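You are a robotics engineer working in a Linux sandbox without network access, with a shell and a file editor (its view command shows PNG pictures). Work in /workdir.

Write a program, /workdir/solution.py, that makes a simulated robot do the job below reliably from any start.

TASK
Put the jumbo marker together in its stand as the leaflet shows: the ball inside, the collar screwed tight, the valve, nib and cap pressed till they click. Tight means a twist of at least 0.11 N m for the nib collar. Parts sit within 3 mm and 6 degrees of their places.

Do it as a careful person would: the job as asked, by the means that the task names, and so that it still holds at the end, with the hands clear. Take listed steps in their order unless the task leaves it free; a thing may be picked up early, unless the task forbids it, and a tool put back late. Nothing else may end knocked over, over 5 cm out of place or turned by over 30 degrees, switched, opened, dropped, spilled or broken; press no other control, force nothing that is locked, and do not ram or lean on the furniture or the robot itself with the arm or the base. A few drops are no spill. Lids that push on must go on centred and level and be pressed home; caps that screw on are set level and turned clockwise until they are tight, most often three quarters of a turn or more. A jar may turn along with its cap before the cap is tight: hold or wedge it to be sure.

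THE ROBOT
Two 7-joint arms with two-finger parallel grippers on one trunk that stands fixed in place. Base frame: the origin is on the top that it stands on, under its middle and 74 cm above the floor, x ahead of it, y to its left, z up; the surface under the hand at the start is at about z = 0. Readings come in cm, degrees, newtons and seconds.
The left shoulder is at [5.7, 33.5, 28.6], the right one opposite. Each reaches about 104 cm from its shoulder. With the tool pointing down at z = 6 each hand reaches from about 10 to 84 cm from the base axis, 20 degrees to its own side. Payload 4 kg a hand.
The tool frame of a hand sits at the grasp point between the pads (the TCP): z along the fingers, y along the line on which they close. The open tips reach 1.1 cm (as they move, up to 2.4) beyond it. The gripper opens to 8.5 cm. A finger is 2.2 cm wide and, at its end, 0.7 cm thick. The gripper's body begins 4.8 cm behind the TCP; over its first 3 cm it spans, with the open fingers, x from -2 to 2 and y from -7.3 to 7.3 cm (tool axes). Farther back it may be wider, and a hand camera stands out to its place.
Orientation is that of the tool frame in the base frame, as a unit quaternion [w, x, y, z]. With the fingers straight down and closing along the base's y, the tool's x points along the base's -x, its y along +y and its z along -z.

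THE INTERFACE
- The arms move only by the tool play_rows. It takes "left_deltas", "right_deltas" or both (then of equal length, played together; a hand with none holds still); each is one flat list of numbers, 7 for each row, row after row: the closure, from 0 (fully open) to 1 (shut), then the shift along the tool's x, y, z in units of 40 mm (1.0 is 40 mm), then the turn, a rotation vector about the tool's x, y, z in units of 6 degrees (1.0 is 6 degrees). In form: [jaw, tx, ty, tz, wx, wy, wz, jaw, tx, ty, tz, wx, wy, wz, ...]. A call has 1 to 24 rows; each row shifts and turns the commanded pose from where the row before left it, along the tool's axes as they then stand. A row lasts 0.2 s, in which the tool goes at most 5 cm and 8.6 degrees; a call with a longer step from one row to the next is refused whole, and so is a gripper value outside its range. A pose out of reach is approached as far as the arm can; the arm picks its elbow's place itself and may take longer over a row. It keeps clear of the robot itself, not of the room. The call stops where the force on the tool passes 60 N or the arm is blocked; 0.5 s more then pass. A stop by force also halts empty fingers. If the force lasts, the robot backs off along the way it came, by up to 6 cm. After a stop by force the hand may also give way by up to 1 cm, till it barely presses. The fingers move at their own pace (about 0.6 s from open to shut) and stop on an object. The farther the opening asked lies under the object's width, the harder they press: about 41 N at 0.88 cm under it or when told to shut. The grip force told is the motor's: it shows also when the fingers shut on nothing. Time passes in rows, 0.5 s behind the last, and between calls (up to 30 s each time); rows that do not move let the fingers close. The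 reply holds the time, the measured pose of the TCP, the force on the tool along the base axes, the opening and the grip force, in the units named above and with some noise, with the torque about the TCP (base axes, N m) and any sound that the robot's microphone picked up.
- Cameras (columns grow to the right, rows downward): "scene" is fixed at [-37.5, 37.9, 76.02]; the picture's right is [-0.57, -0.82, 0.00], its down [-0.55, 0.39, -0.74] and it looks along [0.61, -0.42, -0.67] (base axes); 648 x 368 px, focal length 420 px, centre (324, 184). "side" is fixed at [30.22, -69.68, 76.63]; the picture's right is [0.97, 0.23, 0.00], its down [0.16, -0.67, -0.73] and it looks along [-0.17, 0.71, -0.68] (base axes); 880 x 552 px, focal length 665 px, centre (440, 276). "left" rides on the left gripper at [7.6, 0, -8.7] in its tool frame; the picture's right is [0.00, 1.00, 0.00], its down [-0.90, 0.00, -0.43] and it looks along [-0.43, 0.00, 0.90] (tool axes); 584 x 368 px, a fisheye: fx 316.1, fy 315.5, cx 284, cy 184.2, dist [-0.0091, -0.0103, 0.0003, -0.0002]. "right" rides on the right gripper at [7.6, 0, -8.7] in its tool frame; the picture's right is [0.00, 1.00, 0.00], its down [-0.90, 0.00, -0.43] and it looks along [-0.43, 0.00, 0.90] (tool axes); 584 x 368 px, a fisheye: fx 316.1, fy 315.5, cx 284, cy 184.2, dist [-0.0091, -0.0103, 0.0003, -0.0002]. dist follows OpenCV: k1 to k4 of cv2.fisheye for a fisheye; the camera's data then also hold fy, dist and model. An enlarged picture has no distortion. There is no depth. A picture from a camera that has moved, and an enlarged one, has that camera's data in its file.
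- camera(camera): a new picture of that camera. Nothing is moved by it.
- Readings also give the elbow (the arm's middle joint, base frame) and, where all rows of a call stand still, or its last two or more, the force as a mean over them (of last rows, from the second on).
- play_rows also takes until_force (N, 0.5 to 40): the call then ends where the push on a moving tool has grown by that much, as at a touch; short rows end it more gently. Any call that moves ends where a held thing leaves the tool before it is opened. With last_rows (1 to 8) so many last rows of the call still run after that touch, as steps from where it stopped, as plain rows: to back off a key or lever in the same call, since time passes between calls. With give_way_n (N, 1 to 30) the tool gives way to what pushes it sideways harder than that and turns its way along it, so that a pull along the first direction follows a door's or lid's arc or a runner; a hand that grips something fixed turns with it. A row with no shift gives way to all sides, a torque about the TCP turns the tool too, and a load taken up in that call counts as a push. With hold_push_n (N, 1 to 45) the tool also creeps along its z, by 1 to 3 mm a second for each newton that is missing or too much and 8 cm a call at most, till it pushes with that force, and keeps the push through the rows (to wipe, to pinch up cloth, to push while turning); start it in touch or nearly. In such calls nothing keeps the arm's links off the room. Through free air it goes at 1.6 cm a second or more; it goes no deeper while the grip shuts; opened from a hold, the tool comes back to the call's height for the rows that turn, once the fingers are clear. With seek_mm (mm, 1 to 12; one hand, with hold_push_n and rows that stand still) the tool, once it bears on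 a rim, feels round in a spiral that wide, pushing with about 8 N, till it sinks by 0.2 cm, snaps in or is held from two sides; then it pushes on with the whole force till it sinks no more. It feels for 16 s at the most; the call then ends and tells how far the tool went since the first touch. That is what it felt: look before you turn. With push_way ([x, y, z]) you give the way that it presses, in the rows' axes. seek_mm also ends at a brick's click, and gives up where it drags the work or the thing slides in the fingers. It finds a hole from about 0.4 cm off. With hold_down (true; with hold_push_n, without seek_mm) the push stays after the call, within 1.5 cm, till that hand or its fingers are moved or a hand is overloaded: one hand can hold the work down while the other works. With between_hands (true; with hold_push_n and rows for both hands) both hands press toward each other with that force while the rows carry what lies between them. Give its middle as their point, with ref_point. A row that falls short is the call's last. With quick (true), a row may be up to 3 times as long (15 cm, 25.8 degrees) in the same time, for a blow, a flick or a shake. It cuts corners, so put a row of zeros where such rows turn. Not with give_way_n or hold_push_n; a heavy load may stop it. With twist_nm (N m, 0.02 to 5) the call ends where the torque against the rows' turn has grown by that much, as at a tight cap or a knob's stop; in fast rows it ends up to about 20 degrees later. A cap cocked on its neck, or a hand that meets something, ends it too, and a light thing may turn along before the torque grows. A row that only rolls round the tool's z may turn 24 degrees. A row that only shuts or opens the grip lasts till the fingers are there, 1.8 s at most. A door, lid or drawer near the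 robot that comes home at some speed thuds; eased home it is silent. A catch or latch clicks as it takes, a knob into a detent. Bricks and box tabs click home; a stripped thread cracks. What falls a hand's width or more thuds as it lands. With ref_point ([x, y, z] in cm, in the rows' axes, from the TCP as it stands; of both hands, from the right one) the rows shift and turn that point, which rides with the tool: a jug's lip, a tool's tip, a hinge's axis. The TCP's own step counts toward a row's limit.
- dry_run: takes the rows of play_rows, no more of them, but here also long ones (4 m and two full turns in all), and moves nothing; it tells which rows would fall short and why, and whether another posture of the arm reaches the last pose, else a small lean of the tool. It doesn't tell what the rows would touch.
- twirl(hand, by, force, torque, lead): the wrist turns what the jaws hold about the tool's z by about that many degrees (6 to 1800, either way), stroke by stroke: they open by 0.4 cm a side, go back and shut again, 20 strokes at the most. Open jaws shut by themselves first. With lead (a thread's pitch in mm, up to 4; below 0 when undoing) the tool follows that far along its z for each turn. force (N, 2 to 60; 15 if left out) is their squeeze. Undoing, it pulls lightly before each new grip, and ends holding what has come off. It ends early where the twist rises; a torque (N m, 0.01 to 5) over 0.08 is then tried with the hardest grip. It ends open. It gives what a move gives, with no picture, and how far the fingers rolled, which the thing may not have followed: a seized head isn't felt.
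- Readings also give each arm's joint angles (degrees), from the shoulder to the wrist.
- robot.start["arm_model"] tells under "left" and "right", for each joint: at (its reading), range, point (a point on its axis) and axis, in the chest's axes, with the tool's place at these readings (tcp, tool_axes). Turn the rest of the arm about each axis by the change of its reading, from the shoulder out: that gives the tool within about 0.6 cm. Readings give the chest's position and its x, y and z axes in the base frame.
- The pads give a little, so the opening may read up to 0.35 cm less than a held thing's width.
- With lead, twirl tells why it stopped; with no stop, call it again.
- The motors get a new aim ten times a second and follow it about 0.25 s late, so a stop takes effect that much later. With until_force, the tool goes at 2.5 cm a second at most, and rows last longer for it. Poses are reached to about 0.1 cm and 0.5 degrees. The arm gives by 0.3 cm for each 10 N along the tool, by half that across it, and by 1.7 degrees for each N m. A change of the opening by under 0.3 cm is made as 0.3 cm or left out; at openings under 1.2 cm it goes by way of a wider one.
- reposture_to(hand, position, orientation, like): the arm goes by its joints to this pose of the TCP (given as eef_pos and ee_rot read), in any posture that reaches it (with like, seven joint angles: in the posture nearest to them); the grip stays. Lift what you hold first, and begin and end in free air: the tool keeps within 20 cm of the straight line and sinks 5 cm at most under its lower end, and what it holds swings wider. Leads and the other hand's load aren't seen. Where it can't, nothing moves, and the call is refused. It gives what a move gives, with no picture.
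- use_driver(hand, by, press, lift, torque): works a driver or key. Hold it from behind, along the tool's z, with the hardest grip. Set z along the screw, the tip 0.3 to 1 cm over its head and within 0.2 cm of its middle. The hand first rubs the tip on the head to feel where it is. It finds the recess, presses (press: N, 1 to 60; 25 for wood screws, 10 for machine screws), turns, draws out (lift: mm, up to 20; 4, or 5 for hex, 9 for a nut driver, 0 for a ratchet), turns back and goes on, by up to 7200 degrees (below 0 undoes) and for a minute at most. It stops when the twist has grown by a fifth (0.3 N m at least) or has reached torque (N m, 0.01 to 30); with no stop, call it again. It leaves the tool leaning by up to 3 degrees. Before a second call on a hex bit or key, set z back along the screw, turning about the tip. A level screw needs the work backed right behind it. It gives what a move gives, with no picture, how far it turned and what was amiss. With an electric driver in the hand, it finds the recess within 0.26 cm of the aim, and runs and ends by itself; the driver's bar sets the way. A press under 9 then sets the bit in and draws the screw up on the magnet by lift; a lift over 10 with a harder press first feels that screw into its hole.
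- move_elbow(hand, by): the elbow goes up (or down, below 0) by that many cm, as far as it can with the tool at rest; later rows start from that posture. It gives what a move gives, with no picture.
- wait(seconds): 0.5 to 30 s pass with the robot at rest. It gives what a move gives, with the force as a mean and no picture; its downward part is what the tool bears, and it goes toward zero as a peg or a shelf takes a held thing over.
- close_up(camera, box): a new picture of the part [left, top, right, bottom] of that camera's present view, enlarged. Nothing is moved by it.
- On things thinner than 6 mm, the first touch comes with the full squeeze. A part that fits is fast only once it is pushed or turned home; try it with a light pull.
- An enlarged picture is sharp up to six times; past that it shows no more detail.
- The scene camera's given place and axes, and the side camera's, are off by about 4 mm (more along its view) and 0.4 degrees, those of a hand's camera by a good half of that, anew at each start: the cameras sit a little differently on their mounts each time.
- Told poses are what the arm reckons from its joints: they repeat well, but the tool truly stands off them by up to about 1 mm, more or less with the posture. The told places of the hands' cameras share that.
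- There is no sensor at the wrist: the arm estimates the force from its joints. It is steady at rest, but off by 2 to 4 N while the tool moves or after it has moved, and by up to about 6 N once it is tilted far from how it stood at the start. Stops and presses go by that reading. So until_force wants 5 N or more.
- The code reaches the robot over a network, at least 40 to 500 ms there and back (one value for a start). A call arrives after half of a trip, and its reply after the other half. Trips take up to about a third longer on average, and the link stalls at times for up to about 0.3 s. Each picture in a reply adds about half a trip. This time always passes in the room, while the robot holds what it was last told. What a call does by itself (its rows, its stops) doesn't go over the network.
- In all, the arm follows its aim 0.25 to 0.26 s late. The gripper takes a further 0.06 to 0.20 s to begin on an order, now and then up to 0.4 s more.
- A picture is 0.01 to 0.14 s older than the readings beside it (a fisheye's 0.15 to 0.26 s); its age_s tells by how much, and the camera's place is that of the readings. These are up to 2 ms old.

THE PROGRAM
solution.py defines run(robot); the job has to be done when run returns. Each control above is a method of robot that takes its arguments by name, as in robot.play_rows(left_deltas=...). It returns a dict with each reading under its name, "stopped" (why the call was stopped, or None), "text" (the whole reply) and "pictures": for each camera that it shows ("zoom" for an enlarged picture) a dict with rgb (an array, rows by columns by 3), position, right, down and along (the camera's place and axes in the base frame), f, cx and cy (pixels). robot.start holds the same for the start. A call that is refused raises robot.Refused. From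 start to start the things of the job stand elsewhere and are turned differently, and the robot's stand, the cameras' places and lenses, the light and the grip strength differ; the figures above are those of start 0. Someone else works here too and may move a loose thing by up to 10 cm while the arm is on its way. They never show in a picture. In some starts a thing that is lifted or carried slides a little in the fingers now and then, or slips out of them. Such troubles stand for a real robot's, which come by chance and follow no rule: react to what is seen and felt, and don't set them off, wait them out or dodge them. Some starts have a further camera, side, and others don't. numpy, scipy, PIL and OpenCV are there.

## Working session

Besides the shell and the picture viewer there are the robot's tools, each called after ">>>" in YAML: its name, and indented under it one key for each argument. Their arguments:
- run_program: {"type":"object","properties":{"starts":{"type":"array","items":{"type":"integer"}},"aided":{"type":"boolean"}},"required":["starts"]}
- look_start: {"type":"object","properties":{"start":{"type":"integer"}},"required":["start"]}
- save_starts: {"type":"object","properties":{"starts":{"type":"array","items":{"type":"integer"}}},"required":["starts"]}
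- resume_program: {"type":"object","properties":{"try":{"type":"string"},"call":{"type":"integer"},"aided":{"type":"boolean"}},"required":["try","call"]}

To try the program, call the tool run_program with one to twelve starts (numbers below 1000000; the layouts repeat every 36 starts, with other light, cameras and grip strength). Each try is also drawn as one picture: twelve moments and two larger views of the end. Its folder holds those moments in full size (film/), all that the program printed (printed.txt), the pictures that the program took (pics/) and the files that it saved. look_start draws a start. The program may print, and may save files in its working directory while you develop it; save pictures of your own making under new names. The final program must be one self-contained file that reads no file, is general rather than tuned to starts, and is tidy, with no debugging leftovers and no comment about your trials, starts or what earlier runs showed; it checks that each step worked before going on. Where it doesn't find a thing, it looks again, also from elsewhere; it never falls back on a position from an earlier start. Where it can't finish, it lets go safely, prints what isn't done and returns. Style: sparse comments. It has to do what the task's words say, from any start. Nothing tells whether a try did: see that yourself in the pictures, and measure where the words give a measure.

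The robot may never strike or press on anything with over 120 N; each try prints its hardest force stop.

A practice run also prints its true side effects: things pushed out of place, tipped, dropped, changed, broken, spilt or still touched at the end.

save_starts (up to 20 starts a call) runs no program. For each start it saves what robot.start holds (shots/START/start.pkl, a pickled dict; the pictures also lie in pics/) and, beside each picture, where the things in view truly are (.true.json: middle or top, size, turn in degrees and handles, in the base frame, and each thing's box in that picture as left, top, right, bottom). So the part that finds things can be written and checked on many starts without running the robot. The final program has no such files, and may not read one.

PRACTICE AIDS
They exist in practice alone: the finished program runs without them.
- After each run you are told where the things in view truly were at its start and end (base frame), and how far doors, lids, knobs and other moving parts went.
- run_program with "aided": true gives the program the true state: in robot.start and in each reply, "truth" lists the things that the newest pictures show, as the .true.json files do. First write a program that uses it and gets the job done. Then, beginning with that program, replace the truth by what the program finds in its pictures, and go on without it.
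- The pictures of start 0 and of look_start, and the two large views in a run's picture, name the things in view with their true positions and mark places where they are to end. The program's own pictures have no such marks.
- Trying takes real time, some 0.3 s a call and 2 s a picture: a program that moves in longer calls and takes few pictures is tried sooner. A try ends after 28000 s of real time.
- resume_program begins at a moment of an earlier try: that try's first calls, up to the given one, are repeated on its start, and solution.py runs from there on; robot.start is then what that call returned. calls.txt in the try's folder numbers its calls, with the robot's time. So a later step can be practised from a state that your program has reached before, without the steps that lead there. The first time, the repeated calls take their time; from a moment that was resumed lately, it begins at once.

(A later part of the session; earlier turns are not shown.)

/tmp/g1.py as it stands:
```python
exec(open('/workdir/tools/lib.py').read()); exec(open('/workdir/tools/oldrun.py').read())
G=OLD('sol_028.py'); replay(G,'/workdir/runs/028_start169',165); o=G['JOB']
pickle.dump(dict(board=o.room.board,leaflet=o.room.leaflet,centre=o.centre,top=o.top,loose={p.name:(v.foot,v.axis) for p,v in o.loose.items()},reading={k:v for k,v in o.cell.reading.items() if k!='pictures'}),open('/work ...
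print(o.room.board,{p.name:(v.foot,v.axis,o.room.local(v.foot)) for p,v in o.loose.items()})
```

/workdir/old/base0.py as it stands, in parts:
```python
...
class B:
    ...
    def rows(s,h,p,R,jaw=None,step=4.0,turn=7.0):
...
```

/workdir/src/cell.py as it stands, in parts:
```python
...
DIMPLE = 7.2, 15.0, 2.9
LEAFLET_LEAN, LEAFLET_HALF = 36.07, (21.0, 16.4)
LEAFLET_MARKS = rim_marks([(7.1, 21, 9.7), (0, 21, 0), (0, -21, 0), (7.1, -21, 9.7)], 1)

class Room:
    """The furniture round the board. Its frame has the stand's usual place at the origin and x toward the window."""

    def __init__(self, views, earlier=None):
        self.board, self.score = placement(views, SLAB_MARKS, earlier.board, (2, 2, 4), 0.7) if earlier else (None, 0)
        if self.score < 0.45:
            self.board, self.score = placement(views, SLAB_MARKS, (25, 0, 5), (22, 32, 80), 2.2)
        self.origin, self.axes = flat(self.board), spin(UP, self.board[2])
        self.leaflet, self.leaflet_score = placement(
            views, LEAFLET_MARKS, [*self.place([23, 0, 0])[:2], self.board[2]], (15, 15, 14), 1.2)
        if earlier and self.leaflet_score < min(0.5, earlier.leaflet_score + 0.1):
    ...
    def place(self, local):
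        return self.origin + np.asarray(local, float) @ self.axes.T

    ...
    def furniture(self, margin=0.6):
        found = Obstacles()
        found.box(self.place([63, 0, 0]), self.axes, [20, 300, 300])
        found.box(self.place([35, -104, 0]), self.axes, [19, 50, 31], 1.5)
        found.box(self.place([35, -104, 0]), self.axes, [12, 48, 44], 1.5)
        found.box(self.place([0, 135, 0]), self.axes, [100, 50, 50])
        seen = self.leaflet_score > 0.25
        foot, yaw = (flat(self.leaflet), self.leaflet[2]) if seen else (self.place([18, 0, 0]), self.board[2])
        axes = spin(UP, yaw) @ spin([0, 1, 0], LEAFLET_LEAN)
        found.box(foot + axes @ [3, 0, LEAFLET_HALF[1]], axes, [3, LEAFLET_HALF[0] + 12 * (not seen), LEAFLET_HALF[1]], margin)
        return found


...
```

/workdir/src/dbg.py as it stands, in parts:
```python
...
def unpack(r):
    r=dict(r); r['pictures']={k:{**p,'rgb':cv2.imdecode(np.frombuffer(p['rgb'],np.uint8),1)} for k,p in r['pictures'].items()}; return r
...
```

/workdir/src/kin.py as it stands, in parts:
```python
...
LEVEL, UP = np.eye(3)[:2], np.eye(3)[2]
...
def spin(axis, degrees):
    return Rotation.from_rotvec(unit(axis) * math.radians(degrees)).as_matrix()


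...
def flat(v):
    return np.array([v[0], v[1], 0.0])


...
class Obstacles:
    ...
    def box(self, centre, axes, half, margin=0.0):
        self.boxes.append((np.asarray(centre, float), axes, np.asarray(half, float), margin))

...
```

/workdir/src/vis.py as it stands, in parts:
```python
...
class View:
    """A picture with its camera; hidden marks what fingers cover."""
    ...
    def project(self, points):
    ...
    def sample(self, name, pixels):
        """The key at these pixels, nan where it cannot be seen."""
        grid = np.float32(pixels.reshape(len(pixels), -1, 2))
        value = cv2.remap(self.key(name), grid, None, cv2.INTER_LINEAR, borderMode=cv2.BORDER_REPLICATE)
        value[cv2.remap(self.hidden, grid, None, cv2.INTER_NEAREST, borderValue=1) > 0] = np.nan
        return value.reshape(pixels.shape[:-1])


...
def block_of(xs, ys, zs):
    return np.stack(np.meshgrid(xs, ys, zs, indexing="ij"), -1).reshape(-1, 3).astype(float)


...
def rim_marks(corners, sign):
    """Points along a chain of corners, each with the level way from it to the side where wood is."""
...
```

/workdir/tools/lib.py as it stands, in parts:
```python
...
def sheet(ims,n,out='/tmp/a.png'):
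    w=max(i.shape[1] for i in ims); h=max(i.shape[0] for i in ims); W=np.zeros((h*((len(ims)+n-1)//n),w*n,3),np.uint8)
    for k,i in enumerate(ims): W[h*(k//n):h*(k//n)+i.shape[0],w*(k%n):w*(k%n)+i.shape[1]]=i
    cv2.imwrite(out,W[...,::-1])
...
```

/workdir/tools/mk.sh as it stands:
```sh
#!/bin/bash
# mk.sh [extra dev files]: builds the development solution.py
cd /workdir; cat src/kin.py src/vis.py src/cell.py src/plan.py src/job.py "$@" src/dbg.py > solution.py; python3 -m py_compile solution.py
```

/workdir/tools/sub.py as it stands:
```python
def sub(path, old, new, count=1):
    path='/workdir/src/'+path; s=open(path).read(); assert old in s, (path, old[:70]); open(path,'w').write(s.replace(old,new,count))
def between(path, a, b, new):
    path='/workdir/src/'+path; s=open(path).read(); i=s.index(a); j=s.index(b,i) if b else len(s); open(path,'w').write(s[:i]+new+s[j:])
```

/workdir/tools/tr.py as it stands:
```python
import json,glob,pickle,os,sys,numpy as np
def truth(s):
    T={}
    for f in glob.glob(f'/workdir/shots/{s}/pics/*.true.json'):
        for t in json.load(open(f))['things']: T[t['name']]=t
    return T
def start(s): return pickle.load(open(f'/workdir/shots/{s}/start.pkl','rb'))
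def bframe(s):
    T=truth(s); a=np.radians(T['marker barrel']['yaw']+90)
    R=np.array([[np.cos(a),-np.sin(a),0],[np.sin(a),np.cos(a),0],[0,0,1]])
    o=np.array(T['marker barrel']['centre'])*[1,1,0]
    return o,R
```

```bash
cd /workdir && for s in 169 258 252; do echo == $s; grep -v -E '^  route|^travel|^  #' runs/030_start$s/log.txt | sed -n '/twirled/,$p' | grep -v -E 'crown|lined|witness|^room|^marker' | cut -c1-170; done; grep -n -B14 -A1 "options nib \[('left', \[3.2" runs/030_start258/log.txt | cut -c1-170; ls runs/030_start258 | grep -E 'nib|glance'; ls runs/030_start252 | grep -E 'nib|glance'
```

```text
== 169
twirled 1059.0 the twist at the wrist rose to the torque asked for [19.07  5.76 12.8 ] [19.05  5.8  11.92] ('collar', [19.1, 5.8, 13.8], 'tilt', 0)
inspect nib [11.49 27.16  0.6 ] [-0.15 -0.99  0.  ] 0.92 0.68 ('nib', [11.4, 27.2, 0.6], 'tilt', 90)
options nib [('left', []), ('right', [])]
options nib [('left', []), ('right', [8.5, 8.8])]
grip nib right [11.81 27.11  2.66] axis in tool [ 0.  1. -0.] z [-0.49  0.07 -0.87] way [ 0.49 -0.07  0.87] 4.6 4.76
glance [-0.04  0.01  0.  ] 0.14 0.91
TROUBLE the nib slipped out of the fingers
survey cap 2 0.84 [23.18 13.23  2.63] [-0.96  0.28 -0.01] 0.83 ('cap', [23.1, 13.2, 2.6], 'tilt', 90)
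survey nib 2 0.87 [18.31 20.19  3.01] [ 0.08 -1.   -0.02] 0.94 ('nib', [18.3, 20.2, 3.0], 'tilt', 90)
inspect nib [18.31 20.2   3.  ] [ 0.08 -1.   -0.  ] 0.95 0.78 ('nib', [18.3, 20.2, 3.0], 'tilt', 90)
options nib [('left', []), ('right', [4.3, 5.1])]
grip nib right [18.38 19.22  4.94] axis in tool [-1. -0. -0.] z [ 0.  0. -1.] way [0. 0. 1.] 2.59 1.54
glance [-0.05  0.04  0.  ] 0.03 0.96
sight [0.08 0.09 0.01] 0.2 0.79 centre [19.17  5.86  0.  ] ('barrel', [19.1, 5.8, 7.4], 'tilt', 0) ('nib', [19.0, 5.8, 19.4], 'tilt', 0)
lowered nib 14.33 14.38 ('nib', [19.1, 5.8, 16.2], 'tilt', 0)
pressed nib 15.0 17.83 17.9 heard: snap ('nib', [19.1, 5.8, 16.0], 'tilt', 0)
inspect cap [23.15 13.2   2.61] [-0.96  0.28 -0.  ] 0.98 0.78 ('cap', [23.1, 13.2, 2.6], 'tilt', 90)
options cap [('left', [4.0, 4.0]), ('right', [3.2, 4.4])]
grip cap right [22.97 13.45  4.38] axis in tool [-1. -0.  0.] z [-0.03 -0.1  -0.99] way [0.03 0.1  0.99] 4.2 1.12
glance [-0.06  0.02 -0.  ] 0.1 0.97
sight [ 0.21 -0.06  0.02] 0.27 0.95 centre [19.2   5.82  0.  ] ('barrel', [19.1, 5.8, 7.4], 'tilt', 0) ('cap', [19.2, 5.7, 22.1], 'tilt', 0)
lowered cap 13.67 13.66 ('cap', [19.1, 5.7, 16.1], 'tilt', 1)
pressed cap 17.8 18.36 18.42 heard: snap ('cap', [19.0, 5.8, 16.0], 'tilt', 0)
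calls 294 real 1022 cpu 32
== 258
twirled 1061.0 the twist at the wrist rose to the torque asked for [16.91 -1.11 12.73] [16.89 -1.   11.68] ('collar', [17.0, -1.0, 13.8], 'tilt', 0)
inspect nib [18.91 16.31  1.81] [0.28 0.96 0.01] 0.96 0.74 ('nib', [18.9, 16.3, 1.8], 'tilt', 90)
options nib [('left', []), ('right', [])]
options nib [('left', [5.8, 6.4]), ('right', [3.9, 4.1])]
grip nib right [18.9  16.3   3.75] axis in tool [0.17 0.98 0.  ] z [ 0.    0.01 -1.  ] way [0. 0. 1.] 5.1 2.53
glance [-0.01 -0.03  0.  ] 0.19 0.97
inspect nib [29.58 -3.03  1.8 ] [ 1.   -0.01 -0.  ] 0.97 0.73 ('nib', [29.6, -3.0, 1.8], 'tilt', 90)
options nib [('left', [3.2, 3.4]), ('right', [6.4, 7.3])]
grip nib left [30.55 -3.04  3.74] axis in tool [1. 0. 0.] z [-0.  0. -1.] way [0. 0. 1.] 2.59 1.24
glance [ 0.13 -0.04  0.  ] 0.12 0.92
TROUBLE the fingers missed the nib
survey cap 2 0.87 [ 11.71 -24.58   2.62] [-0.71 -0.7  -0.01] 0.97 ('cap', [11.8, -24.4, 2.6], 'tilt', 91)
survey nib 1 0.87 [ 26.77 -20.05   0.6 ] [0.98 0.2  0.  ] 0.97 ('nib', [26.9, -19.9, 0.6], 'tilt', 90)
inspect nib [ 26.93 -19.96   0.6 ] [0.98 0.2  0.  ] 0.96 0.73 ('nib', [26.9, -19.9, 0.6], 'tilt', 90)
options nib [('left', [3.5, 4.2]), ('right', [8.1, 8.5])]
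grip nib left [ 27.88 -19.77   2.55] axis in tool [-1.  0. -0.] z [ 0.  0. -1.] way [0. 0. 1.] 2.59 1.54
glance [-0.02  0.02  0.  ] 0.01 0.94
sight [ 0.04 -0.02 -0.09] 0.6 1.01 centre [16.98 -1.05  0.  ] ('barrel', [16.9, -1.0, 7.4], 'tilt', 0) ('nib', [16.9, -1.0, 19.3], 'tilt', 0)
lowered nib 14.38 14.38 ('nib', [16.9, -1.0, 16.2], 'tilt', 0)
pressed nib 16.8 17.85 17.9 heard: snap ('nib', [16.9, -0.9, 16.0], 'tilt', 0)
inspect cap [ 11.8  -24.47   2.63] [-0.71 -0.7  -0.01] 0.96 0.73 ('cap', [11.8, -24.4, 2.6], 'tilt', 91)
options cap [('left', [5.8, 6.3]), ('right', [])]
grip cap left [ 11.29 -23.98   4.55] axis in tool [ 0.98 -0.    0.17] z [ 0.12 -0.36 -0.93] way [-0.12  0.36  0.93] 4.2 2.28
glance [-0.05 -0.05 -0.  ] 0.19 0.98
TROUBLE the cap slipped out of the fingers
survey cap 2 0.87 [ 16.52 -24.05   2.62] [-0.83 -0.56  0.01] 0.88 ('cap', [16.6, -23.9, 2.6], 'tilt', 90)
inspect cap [ 16.59 -23.96   2.61] [-0.82 -0.57 -0.  ] 0.98 0.75 ('cap', [16.6, -23.9, 2.6], 'tilt', 90)
options cap [('left', [4.3, 6.3]), ('right', [])]
grip cap left [ 16.49 -24.03   3.97] axis in tool [-0.98 -0.    0.17] z [-0.14 -0.1  -0.99] way [0. 0. 1.] 4.2 0.78
glance [ 0.04 -0.02  0.  ] 0.17 0.92
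#310 reposture_to REFUSED it found no way there; nothing moved
#312 reposture_to REFUSED it found no way there; nothing moved
sight [ 0.05 -0.06  0.04] 0.26 0.82 centre [17.01 -1.05  0.  ] ('barrel', [16.9, -1.0, 7.4], 'tilt', 0) ('cap', [16.9, -1.1, 22.2], 'tilt', 0)
lowered cap 13.64 13.66 ('cap', [17.0, -0.9, 16.1], 'tilt', 0)
pressed cap 22.2 18.34 18.42 heard: snap ('cap', [17.0, -1.0, 16.0], 'tilt', 0)
calls 349 real 1149 cpu 35
== 252
twirled 1062.0 the twist at the wrist rose to the torque asked for [17.57  4.16 12.53] [17.62  4.17 11.59] ('collar', [17.7, 4.2, 13.8], 'tilt', 0)
inspect nib [15.58 15.57  1.8 ] [-0.99  0.15  0.  ] 0.95 0.75 ('nib', [15.7, 15.6, 1.8], 'tilt', 90)
options nib [('left', []), ('right', [])]
options nib [('left', []), ('right', [4.7, 4.9])]
grip nib right [15.63 15.32  3.76] axis in tool [ 0.34 -0.94  0.  ] z [-0.  0. -1.] way [0. 0. 1.] 5.0 3.53
glance [ 1.43 -0.46  0.  ] 0.27 0.89
TROUBLE the nib is not where it was
survey cap 2 0.87 [ 28.83 -26.9    1.44] [-1.    0.03  0.02] 0.77 ('cap', [28.8, -26.8, 1.4], 'tilt', 90)
survey nib 2 0.85 [23.73  9.6   1.8 ] [-0.99  0.12 -0.  ] 0.97 ('nib', [23.7, 9.6, 1.8], 'tilt', 90)
inspect nib [23.71  9.62  1.81] [-0.99  0.12  0.01] 0.97 0.87 ('nib', [23.7, 9.6, 1.8], 'tilt', 90)
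options nib [('left', [5.6, 6.1]), ('right', [3.7, 4.5])]
grip nib right [22.75  9.73  3.75] axis in tool [-1.  0.  0.] z [-0.01  0.   -1.  ] way [0. 0. 1.] 2.59 1.54
glance [ 0.03 -0.02  0.  ] 0.06 0.97
sight [-0.03 -0.07 -0.08] 1.34 0.75 centre [17.67  4.19  0.  ] ('barrel', [17.7, 4.2, 7.4], 'tilt', 0) ('nib', [17.7, 4.1, 19.4], 'tilt', 1)
lowered nib 14.26 14.38 ('nib', [17.7, 4.3, 16.2], 'tilt', 1)
pressed nib 14.1 17.82 17.9 heard: snap ('nib', [17.7, 4.2, 16.0], 'tilt', 0)
inspect cap [ 28.77 -26.85   1.41] [-1.    0.02  0.  ] 0.97 0.68 ('cap', [28.8, -26.8, 1.4], 'tilt', 90)
options cap [('left', [3.6, 4.0]), ('right', [4.6, 4.6])]
grip cap left [ 28.15 -26.68   2.96] axis in tool [-0.98 -0.   -0.17] z [ 0.17 -0.11 -0.98] way [0. 0. 1.] 4.2 1.09
glance [0.13 0.05 0.  ] 0.03 0.98
sight [-0.02  0.07  0.07] 0.1 1.0 centre [17.7   4.34  0.  ] ('barrel', [17.7, 4.3, 7.4], 'tilt', 0) ('cap', [17.7, 4.2, 22.2], 'tilt', 0)
lowered cap 13.64 13.66 ('cap', [17.6, 4.1, 16.1], 'tilt', 1)
pressed cap 15.5 18.36 18.42 heard: snap ('cap', [17.8, 4.1, 16.0], 'tilt', 0)
calls 301 real 1117 cpu 34
164-  #163 play r t 391.9 [18.91, 16.29, 3.78] F [1.1, -0.8, 1.9] gap 3.29 32.3  
165-  #164 play r t 393.9 [18.91, 16.25, 8.26] F [1.6, 0.1, -0.9] gap 3.29 31.2  
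166-  route right 1 0
167-travel right [29.6  -3.06  8.27] [-0. -0. -1.] [ 51.  29.  -0. 117.   0.  34.  28.] 0.79
168-  #166 play r t 398.5 [29.56, -3.08, 4.94] F [1.0, 0.7, 0.0] gap 3.29 31.7  
169-  #167 play r t 401.8 [29.6, -3.04, 3.76] F [1.7, 0.3, 0.3] gap 3.29 31.6 {'until_force': 8} 
170-  #168 play r t 402.9 [29.56, -3.03, 3.64] F [0.2, 0.3, 0.0] gap 4.44 0.2  
171-  #169 play r t 404.1 [29.62, -3.07, 8.24] F [0.7, 0.1, 0.0] gap 4.44 0.1  
172-  #170 play r t 405.8 [29.63, -3.05, 8.29] F [0.8, 0.6, 0.0] gap 8.51 0.2  
173-  route right 1 0
174-travel right [33.37 -9.99 10.87] [-0.16  0.46 -0.87] [ -3.  30. -24. 125. -34.  33. 148.] 1.31
175-  route right 1 0
176-travel right [29.58 -4.83 13.7 ] [-0.   -0.08 -1.  ] [ 52.  24.  -0. 112.   4.  48.  35.] 1.31
177-inspect nib [29.58 -3.03  1.8 ] [ 1.   -0.01 -0.  ] 0.97 0.73 ('nib', [29.6, -3.0, 1.8], 'tilt', 90)
178:options nib [('left', [3.2, 3.4]), ('right', [6.4, 7.3])]
179-  #177 play l t 423.5 [36.01, 43.94, 35.99] F [1.1, 0.1, -1.4] gap 2.6 0.0  
v007_010_s_nib.jpg
v008_010_s_nib.jpg
v016_027_glance.jpg
v021_045_glance.jpg
v031_096_glance.jpg
v044_153_i_nib.jpg
v045_153_i_nib.jpg
v046_160_glance.jpg
v047_176_i_nib.jpg
v048_176_i_nib.jpg
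v049_182_glance.jpg
v056_199_s_nib.jpg
v057_206_i_nib.jpg
v058_206_i_nib.jpg
v059_213_glance.jpg
v069_268_glance.jpg
v078_302_glance.jpg
v007_011_s_nib.jpg
v008_011_s_nib.jpg
v016_029_glance.jpg
v021_062_glance.jpg
v031_111_glance.jpg
v044_168_i_nib.jpg
v045_168_i_nib.jpg
v046_174_glance.jpg
v053_188_s_nib.jpg
v054_188_s_nib.jpg
v055_195_i_nib.jpg
v056_195_i_nib.jpg
v057_201_glance.jpg
v067_257_glance.jpg
```

```bash
cd /workdir && ls shots | head -50 | tr '\n' ' '; cat > /tmp/e7.py <<'EOF'
exec(open('/workdir/tools/lib.py').read())
import re
ims=[]
for folder in sorted(glob.glob('/workdir/runs/030_*'))+sorted(glob.glob('/workdir/runs/029_*')):
    with open(folder+'/record.pkl','rb') as f: st=unpack(pickle.load(f)[2])
    m=re.search(r'^room \[.*?\] \S+ \[(.*?)\]',open(folder+'/log.txt').read(),re.M); x,y,yaw=map(float,m.group(1).split())
    axes=spin(UP,yaw)@spin([0,1,0],LEAFLET_LEAN)
    u,v=np.meshgrid(np.linspace(22,-22,380),np.linspace(33.5,0,290))
    P=np.array([x,y,0])+np.stack([0*u,u,v],-1)@axes.T
    view=View(st['pictures']['scene'])
    ims.append(cv2.remap(view.rgb,np.float32(view.project(P)),None,cv2.INTER_CUBIC))
sheet(ims[:16],4)
EOF
python3 /tmp/e7.py
```

```text
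0 1 10 11 12 13 14 15 16 17 18 19 2 20 21 22 23 24 25 26 27 28 29 3 30 31 32 33 34 35 36 37 4 5 6 7 72 73 8 9 
```

View /tmp/a.png

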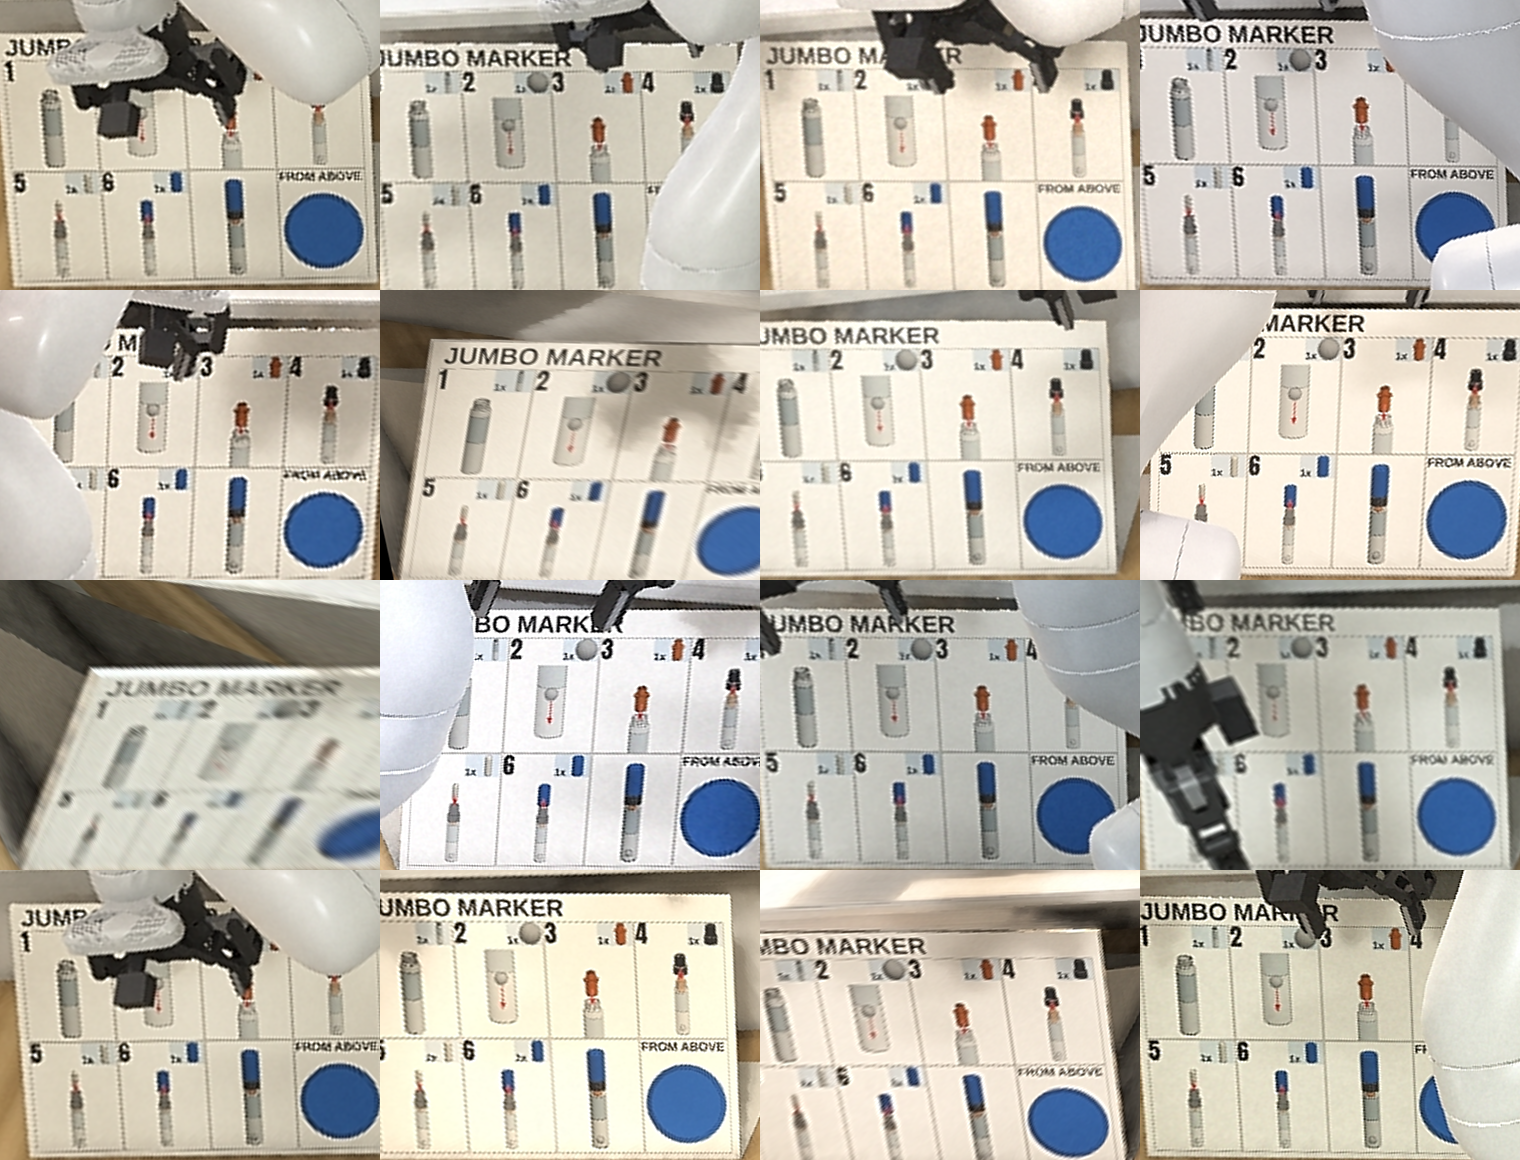

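```bash
cd /workdir && sed -n '/^def rim_marks/,$p' src/vis.py; cat > /tmp/e8.py <<'EOF'
exec(open('/workdir/tools/lib.py').read())
import re
D=[]
for folder in sorted(glob.glob('/workdir/runs/030_*'))+sorted(glob.glob('/workdir/runs/029_*'))+sorted(glob.glob('/workdir/runs/028_*'))+sorted(glob.glob('/workdir/runs/026_*')):
    if not os.path.exists(folder+'/record.pkl'): continue
    pics=[]
    with open(folder+'/record.pkl','rb') as f:
        st=pickle.load(f)[2]
        while len(pics)<2:
            n,k,r=pickle.load(f)
            if n=='camera': pics.append(r)
    t=[t for t in st['truth'] if 'leaflet' in t['name']][0]
    D.append((os.path.basename(folder),st,pics,t))
    m=re.search(r'^room \[.*?\] \S+ \[(.*?)\] (\S+)',open(folder+'/log.txt').read(),re.M); x,y,yaw=map(float,m.group(1).split())
    room=Room([View(p) for p in unpack(st)['pictures'].values()])
    def err(l): 
        a=spin(UP,t['turn']+90 if 'turn' in t else t['yaw']+90); return np.array([*((flat(l)+spin(UP,l[2])@[9.65,0,0]-flat(t['centre']))@a)[:2], l[2]-(t.get('turn',t.get('yaw'))+90)])
    print(os.path.basename(folder),len(st['pictures']),'first',err(room.leaflet),round(room.leaflet_score,2),'then',err([x,y,yaw]),m.group(2))
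pickle.dump(D,open('/workdir/data/leaflets.pkl','wb'))
EOF
python3 /tmp/e8.py; ls -la data/leaflets.pkl
```

```text
def rim_marks(corners, sign):
    """Points along a chain of corners, each with the level way from it to the side where wood is."""
    marks = []
    for a, b in zip(np.array(corners[:-1], float), np.array(corners[1:], float)):
        count = int(np.linalg.norm(b - a) / 1.5) + 1
        marks += [(a + (b - a) * (k + 0.5) / count, sign * unit(np.cross(b - a, UP))) for k in range(count)]
    return np.array(marks)


def placement(views, marks, guess, spans, step):
    """The x, y and yaw near a guess at which marks lie best on the edges of wood, and how well."""
    best, spans = np.array(guess, float), np.array(spans, float)
    while True:
        steps = np.array([step, step, step * 2.5])
        tried = best + block_of(*(np.arange(-n, n + 1) for n in np.ceil(spans / steps))) * steps
        rotations, score, seen = turns(UP, np.radians(tried[:, 2])), 0, 0.15 * len(marks)
        points = marks[:, 0] @ rotations.transpose(0, 2, 1) + (tried * [1, 1, 0])[:, None]
        side = marks[:, 1] @ rotations.transpose(0, 2, 1) * max(0.75 * step, 0.3)
        for view in views:
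            rise = view.sample("wood", view.project(points + side)) - view.sample("wood", view.project(points - side))
            score, seen = score + np.nan_to_num(np.clip(rise, -0.3, 0.8)).sum(1) / 0.8, seen + np.isfinite(rise).sum(1)
        score = score / np.maximum(seen, 0.6 * len(marks))
        best, spans, step = tried[score.argmax()], steps * 1.5, step * 0.4
        if step < 0.06:
            return best, score.max()
030_start169 4 first [ 0.11  0.27 -0.07] 0.48 then [ 0.18  0.02 -0.55] 0.61
030_start249 4 first [0.06 1.19 1.18] 0.24 then [ 0.19 -0.08 -0.36] 0.59
030_start250 4 first [-0.37 -0.34 -0.13] 0.36 then [0.09 0.62 0.25] 0.54
030_start251 4 first [ 0.2  -0.78 -0.38] 0.42 then [ 0.33 -0.16 -0.38] 0.63
030_start252 4 first [-0.06 -0.18 -0.12] 0.37 then [0.15 0.1  0.36] 0.57
030_start253 4 first [ 0.03 -0.22 -0.41] 0.54 then [ 0.12  0.19 -0.22] 0.63
030_start254 4 first [ 0.45  0.79 -0.04] 0.32 then [ 0.03 -0.38 -0.32] 0.58
030_start255 4 first [ 0.02  1.53 -0.13] 0.39 then [0.03 0.29 0.74] 0.61
030_start256 4 first [ 0.08 -0.34  0.35] 0.45 then [0.16 0.51 0.54] 0.61
030_start257 4 first [-0.05 -0.12 -0.12] 0.4 then [ 0.21  0.44 -0.23] 0.59
030_start258 4 first [ 0.3   0.51 -0.35] 0.49 then [ 0.16  0.28 -0.22] 0.56
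030_start259 4 first [ 0.13  0.65 -0.82] 0.33 then [ 0.13 -0.17 -0.41] 0.6
029_start169 4 first [ 0.11  0.27 -0.07] 0.48 then [ 0.25  1.93 -0.6 ] 0.55
029_start236 4 first [0.23 0.31 0.26] 0.46 then [ 0.27 -0.47 -0.31] 0.58
029_start237 4 first [-0.45 -0.07  0.43] 0.47 then [0.11 0.07 0.43] 0.66
029_start238 4 first [ 0.36  0.7  -0.73] 0.49 then [ 0.24  0.36 -0.13] 0.62
029_start239 4 first [-0.18  1.88 -0.44] 0.41 then [ 0.21 -0.3  -0.49] 0.67
029_start240 4 first [0.04 0.38 0.34] 0.43 then [ 0.23 -0.97 -0.13] 0.71
029_start242 4 first [-0.17  0.98  0.23] 0.42 then [ 0.03 -0.37  0.36] 0.6
029_start243 4 first [0.37 1.02 0.33] 0.47 then [0.17 0.65 0.64] 0.65
029_start245 4 first [ 0.08  0.45 -0.18] 0.57 then [ 0.02  0.11 -0.14] 0.62
029_start246 4 first [0.04 0.55 0.63] 0.32 then [0.13 0.13 0.44] 0.64
029_start247 4 first [-0.    2.11 -0.55] 0.49 then [-0.1   1.65 -0.21] 0.61
029_start248 4 first [-0.1  -0.33  0.01] 0.34 then [ 0.22 -0.07  0.1 ] 0.71
028_start144 4 first [0.05 0.05 0.37] 0.51 then [0.31 0.1  0.05] 0.66
028_start149 4 first [-0.05 -0.07 -0.49] 0.43 then [ 0.21  0.41 -0.4 ] 0.57
028_start150 4 first [ 0.25  0.57 -0.23] 0.43 then [ 0.26  0.18 -0.33] 0.55
028_start169 4 first [ 0.11  0.27 -0.07] 0.48 then [ 0.15 -0.03 -0.36] 0.61
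028_start172 4 first [-0.02  0.62  0.07] 0.38 then [0.11 0.48 0.8 ] 0.56
028_start226 4 first [0.34 0.42 0.59] 0.42 then [0.21 0.41 0.29] 0.6
028_start228 4 first [0.08 0.98 0.5 ] 0.39 then [ 0.26 -0.59  0.11] 0.63
028_start231 4 first [ 0.09  1.98 -0.51] 0.41 then [0.06 0.37 0.4 ] 0.57
028_start232 4 first [-0.19  1.62  0.17] 0.36 then [-0.02  0.23  0.81] 0.51
028_start233 4 first [-0.22 -0.32  0.32] 0.42 then [0.06 0.09 0.22] 0.66
028_start234 4 first [ 0.28  0.88 -0.23] 0.49 then [ 0.1   0.35 -0.03] 0.54
028_start235 4 first [ 0.11 -0.14 -0.03] 0.43 then [ 0.01 -0.07 -0.35] 0.58
026_start144 4 first [0.05 0.05 0.37] 0.51 then [ 0.33  0.16 -0.05] 0.66
026_start145 4 first [-0.01 -0.61 -0.53] 0.35 then [ 0.21  0.15 -0.6 ] 0.59
026_start149 4 first [-0.05 -0.07 -0.49] 0.43 then [ 0.16  0.54 -0.3 ] 0.59
026_start150 4 first [ 0.25  0.57 -0.23] 0.43 then [ 0.26  0.18 -0.33] 0.56
026_start151 4 first [-0.09  0.4  -0.64] 0.49 then [ 0.14  0.2  -0.6 ] 0.59
026_start152 4 first [-0.34  0.51 -0.14] 0.39 then [0.19 0.01 0.05] 0.61
026_start153 4 first [ 0.04 -0.21  0.09] 0.38 then [ 0.2  -0.25 -0.28] 0.63
026_start155 4 first [ 0.26  0.94 -0.22] 0.47 then [ 0.32 -0.2  -0.51] 0.51
026_start157 4 first [-0.19  0.83  0.07] 0.54 then [-0.03 -0.31  0.24] 0.65
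026_start158 4 first [ 0.11  1.28 -0.34] 0.48 then [ 0.11  0.19 -0.34] 0.56
026_start169 4 first [ 0.11  0.27 -0.07] 0.48 then [ 0.16 -0.1  -0.6 ] 0.62
-rw-r--r-- 1 agent agent 111309192 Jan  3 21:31 data/leaflets.pkl
```

```bash
cd /workdir && cat > /tmp/e9.py <<'EOF'
exec(open('/workdir/tools/lib.py').read())
D=pickle.load(open('/workdir/data/leaflets.pkl','rb')); ims=[]
for name,st,pics,t in [D[i] for i in (0,1,6,17)]:
    st=unpack(st); yaw=t.get('turn',t.get('yaw'))+90; print(name,{k:v for k,v in t.items() if k!='box'})
    foot=flat(t['centre'])-spin(UP,yaw)@[9.65,0,0]; axes=spin(UP,yaw)@spin([0,1,0],LEAFLET_LEAN)
    P=foot+np.array([[0,21,0],[0,-21,0],[0,-21,32.8],[0,21,32.8]])@axes.T
    for cam in ('scene','side'):
        v=View(st['pictures'][cam]); im=cv2.resize(v.rgb,None,fx=2,fy=2); u=v.project(P)*2
        cv2.polylines(im,[np.int32(u)],True,(255,0,0),1); c=u.mean(0); h=np.ptp(u,axis=0).max()*0.7
        M=np.array([[200/h,0,200-c[0]*200/h],[0,200/h,200-c[1]*200/h]]); ims.append(cv2.warpAffine(im,M,(400,400)))
sheet(ims,4)
EOF
python3 /tmp/e9.py
```

```text
030_start169 {'name': 'jumbo marker leaflet', 'centre': [49.6, 8.1, 13.3], 'size': [42.0, 19.3, 26.5], 'yaw': -96.0, 'tilt': 0, 'foot_top_z': [0.0, 26.5]}
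030_start249 {'name': 'jumbo marker leaflet', 'centre': [49.7, -12.5, 13.3], 'size': [42.0, 19.3, 26.5], 'yaw': -102.0, 'tilt': 0, 'foot_top_z': [0.0, 26.5]}
030_start254 {'name': 'jumbo marker leaflet', 'centre': [50.2, -2.4, 13.3], 'size': [42.0, 19.3, 26.5], 'yaw': -107.0, 'tilt': 0, 'foot_top_z': [0.0, 26.5]}
029_start240 {'name': 'jumbo marker leaflet', 'centre': [50.1, -9.6, 13.3], 'size': [42.0, 19.3, 26.5], 'yaw': -101.0, 'tilt': 0, 'foot_top_z': [0.0, 26.5]}
```

View /tmp/a.png

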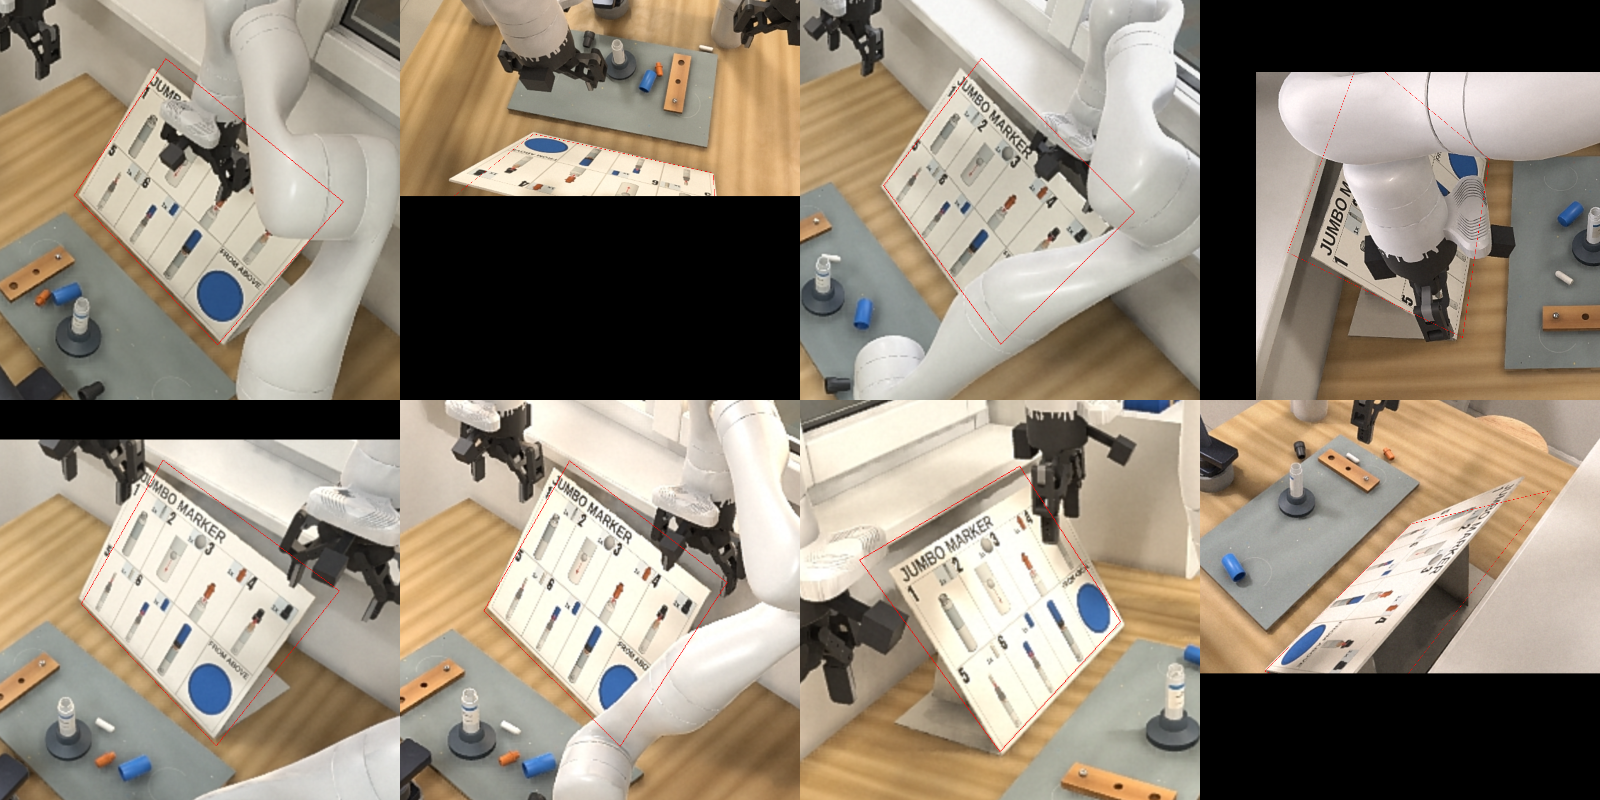

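```bash
cd /workdir && cat > /tmp/e10.py <<'EOF'
exec(open('/workdir/tools/lib.py').read())
D=pickle.load(open('/workdir/data/leaflets.pkl','rb'))
leans=np.arange(22,38,1.0); offs=np.arange(-1,1.1,0.25); S=np.zeros((len(leans),len(offs)))
for name,st,pics,t in D:
    st=unpack(st); yaw=t['yaw']+90; R=spin(UP,yaw); foot=flat(t['centre'])-R@[9.65,0,0]
    views=[View(p) for p in st['pictures'].values()]+[View(list(unpack(r)['pictures'].values())[0]) for r in pics]
    for i,lean in enumerate(leans):
        x,z=25*np.sin(np.radians(lean)),25*np.cos(np.radians(lean)); M=rim_marks([(x,21,z),(0,21,0),(0,-21,0),(x,-21,z)],1)
        for j,o in enumerate(offs):
            P=foot+(M[:,0]+[o,0,0])@R.T; side=M[:,1]@R.T*0.4
            for v in views: S[i,j]+=np.nansum(np.clip(v.sample('wood',v.project(P+side))-v.sample('wood',v.project(P-side)),-0.3,0.8))
print(offs); 
for l,s in zip(leans,S): print(l,s.round())
EOF
python3 /tmp/e10.py
```

```text
[-1.   -0.75 -0.5  -0.25  0.    0.25  0.5   0.75  1.  ]
22.0 [1419. 1996. 3052. 4448. 5493. 5546. 4730. 3637. 2883.]
23.0 [1496. 2084. 3152. 4545. 5594. 5645. 4816. 3710. 2937.]
24.0 [1579. 2182. 3255. 4657. 5704. 5750. 4907. 3781. 2985.]
25.0 [1675. 2291. 3379. 4791. 5835. 5864. 4996. 3835. 2987.]
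26.0 [1786. 2421. 3532. 4948. 5974. 5974. 5056. 3833. 2910.]
27.0 [1922. 2587. 3712. 5115. 6107. 6043. 5042. 3725. 2736.]
28.0 [2095. 2796. 3907. 5276. 6183. 6001. 4893. 3526. 2513.]
29.0 [2314. 3016. 4089. 5343. 6108. 5826. 4672. 3292. 2305.]
30.0 [2563. 3198. 4139. 5250. 5918. 5586. 4436. 3075. 2146.]
31.0 [2731. 3232. 4035. 5047. 5673. 5347. 4230. 2928. 2058.]
32.0 [2745. 3122. 3836. 4806. 5435. 5153. 4086. 2833. 1990.]
33.0 [2632. 2931. 3604. 4588. 5251. 5015. 3988. 2765. 1940.]
34.0 [2455. 2721. 3406. 4413. 5115. 4916. 3915. 2709. 1890.]
35.0 [2275. 2544. 3244. 4274. 5012. 4837. 3846. 2658. 1852.]
36.0 [2120. 2395. 3108. 4169. 4928. 4759. 3795. 2618. 1816.]
37.0 [1983. 2264. 3001. 4079. 4854. 4704. 3751. 2582. 1783.]
```

```bash
cd /workdir && cat > /tmp/s.py <<'EOF'
exec(open('/workdir/tools/sub.py').read())
between('cell.py','LEAFLET_LEAN, LEAFLET_HALF =','\n\nclass Room','''LEAFLET_LEAN, LEAFLET_HALF = spin([0, 1, 0], 28), np.array([5.0, 21.0, 15.0])
LEAFLET_MARKS = rim_marks([(0, 21, 18), (0, 21, 0), (0, -21, 0), (0, -21, 18)] @ LEAFLET_LEAN.T, 1)
''')
sub('cell.py','''        axes = spin(UP, yaw) @ spin([0, 1, 0], LEAFLET_LEAN)
        found.box(foot + axes @ [3, 0, LEAFLET_HALF[1]], axes, [3, LEAFLET_HALF[0] + 12 * (not seen), LEAFLET_HALF[1]], margin)
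''','''        axes = spin(UP, yaw) @ LEAFLET_LEAN
        found.box(foot + axes @ (LEAFLET_HALF * [1, 0, 1]), axes, LEAFLET_HALF + [0, 0.5 if seen else 12, 0], margin)
''')
EOF
python3 /tmp/s.py; tools/mk.sh; cat > /tmp/e8.py <<'EOF'
exec(open('/workdir/tools/lib.py').read())
D=pickle.load(open('/workdir/data/leaflets.pkl','rb')); rows=[]
for name,st,pics,t in D[int(sys.argv[1])::2]:
    P=unpack(st)['pictures']
    def err(room):
        l=room.leaflet; a=spin(UP,t['yaw']+90); return [*((flat(l)+spin(UP,l[2])@[9.65,0,0]-flat(t['centre']))@a)[:2], l[2]-t['yaw']-90,room.leaflet_score]
    a=Room([View(p) for p in P.values()]); b=Room([View(p) for k,p in P.items() if k!='side']); c=Room([View(list(unpack(r)['pictures'].values())[0]) for r in pics],b)
    bar=[x for x in st['truth'] if 'barrel' in x['name']]
    rows.append(err(a)+err(b)+err(c)+[np.linalg.norm(flat(b.board)-flat(bar[0]['centre'])) if bar else 0,b.score])
print(np.percentile(np.array(rows),[0,10,50,90,100],axis=0))
EOF
export OMP_NUM_THREADS=1; python3 /tmp/e8.py 0 & python3 /tmp/e8.py 1 > /tmp/o1.txt; wait; cat /tmp/o1.txt; for d in shots/*; do ls $d/pics | grep -c 'png$'; done | sort | uniq -c
```

```text
[[-0.45 -0.25 -0.78  0.33 -0.45 -0.53 -0.65  0.36 -0.45 -0.53 -1.11  0.39  0.05  0.35]
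 [-0.2  -0.2  -0.55  0.38 -0.22 -0.28 -0.5   0.4  -0.22 -0.3  -0.35  0.42  0.12  0.43]
 [ 0.03 -0.01 -0.13  0.47  0.   -0.08 -0.09  0.49  0.02 -0.12 -0.06  0.53  0.3   0.59]
 [ 0.25  0.74  0.18  0.54  0.21  0.15  0.26  0.56  0.19  0.08  0.44  0.62  0.97  0.65]
 [ 0.37  1.53  0.64  0.57  0.38  0.47  0.54  0.59  0.31  0.47  0.79  0.64  1.61  0.67]]
[[-0.33 -0.33 -0.92  0.25 -0.32 -0.36 -0.67  0.31 -0.23 -0.37 -0.54  0.38  0.09  0.37]
 [-0.12 -0.31 -0.59  0.34 -0.22 -0.26 -0.51  0.37 -0.11 -0.31 -0.47  0.4   0.18  0.4 ]
 [ 0.03  0.01 -0.22  0.44 -0.01 -0.05 -0.13  0.46  0.09 -0.12 -0.17  0.51  0.26  0.52]
 [ 0.3   0.57  0.32  0.51  0.28  0.07  0.3   0.55  0.27  0.02  0.25  0.59  0.95  0.63]
 [ 0.34  1.53  1.11  0.58  0.49  0.21  1.5   0.65  0.4   0.21  0.63  0.64  1.5   0.65]]
     40 4
```

```bash
cd /workdir && cat > /tmp/e9.py <<'EOF'
exec(open('/workdir/tools/lib.py').read())
D=pickle.load(open('/workdir/data/leaflets.pkl','rb')); ims=[]
def line(im,v,a,b,c):
    P=np.linspace(a,b,60); P=P[(P-v.at)@v.axes[:,2]>3]
    if len(P)>1: cv2.polylines(im,[np.int32(v.project(P)*8)],False,c,1,cv2.LINE_AA,3)
for (name,st,pics,t),cam in [(D[6],'side'),(D[17],'scene'),(D[17],'side'),(D[1],'side')]:
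    st=unpack(st); room=Room([View(p) for p in st['pictures'].values()]); v=View(st['pictures'][cam]); im=v.rgb.copy()
    for z,c in ((0,(255,0,0)),(10,(0,160,0)),(20,(0,0,255)),(30,(255,0,255))): line(im,v,room.place([43,-60,z]),room.place([43,80,z]),c)
    for centre,axes,half,m in room.furniture().boxes[1:]:
        K=block_of(*[(-1,1)]*3)
        for a in K:
            for b in K:
                if abs(a-b).sum()==2: line(im,v,centre+axes@(a*half),centre+axes@(b*half),(255,120,0))
    ims.append(cv2.resize(im,(780,int(780*im.shape[0]/im.shape[1]))))
sheet(ims,2)
EOF
python3 /tmp/e9.py
```

```text
(no output)
```

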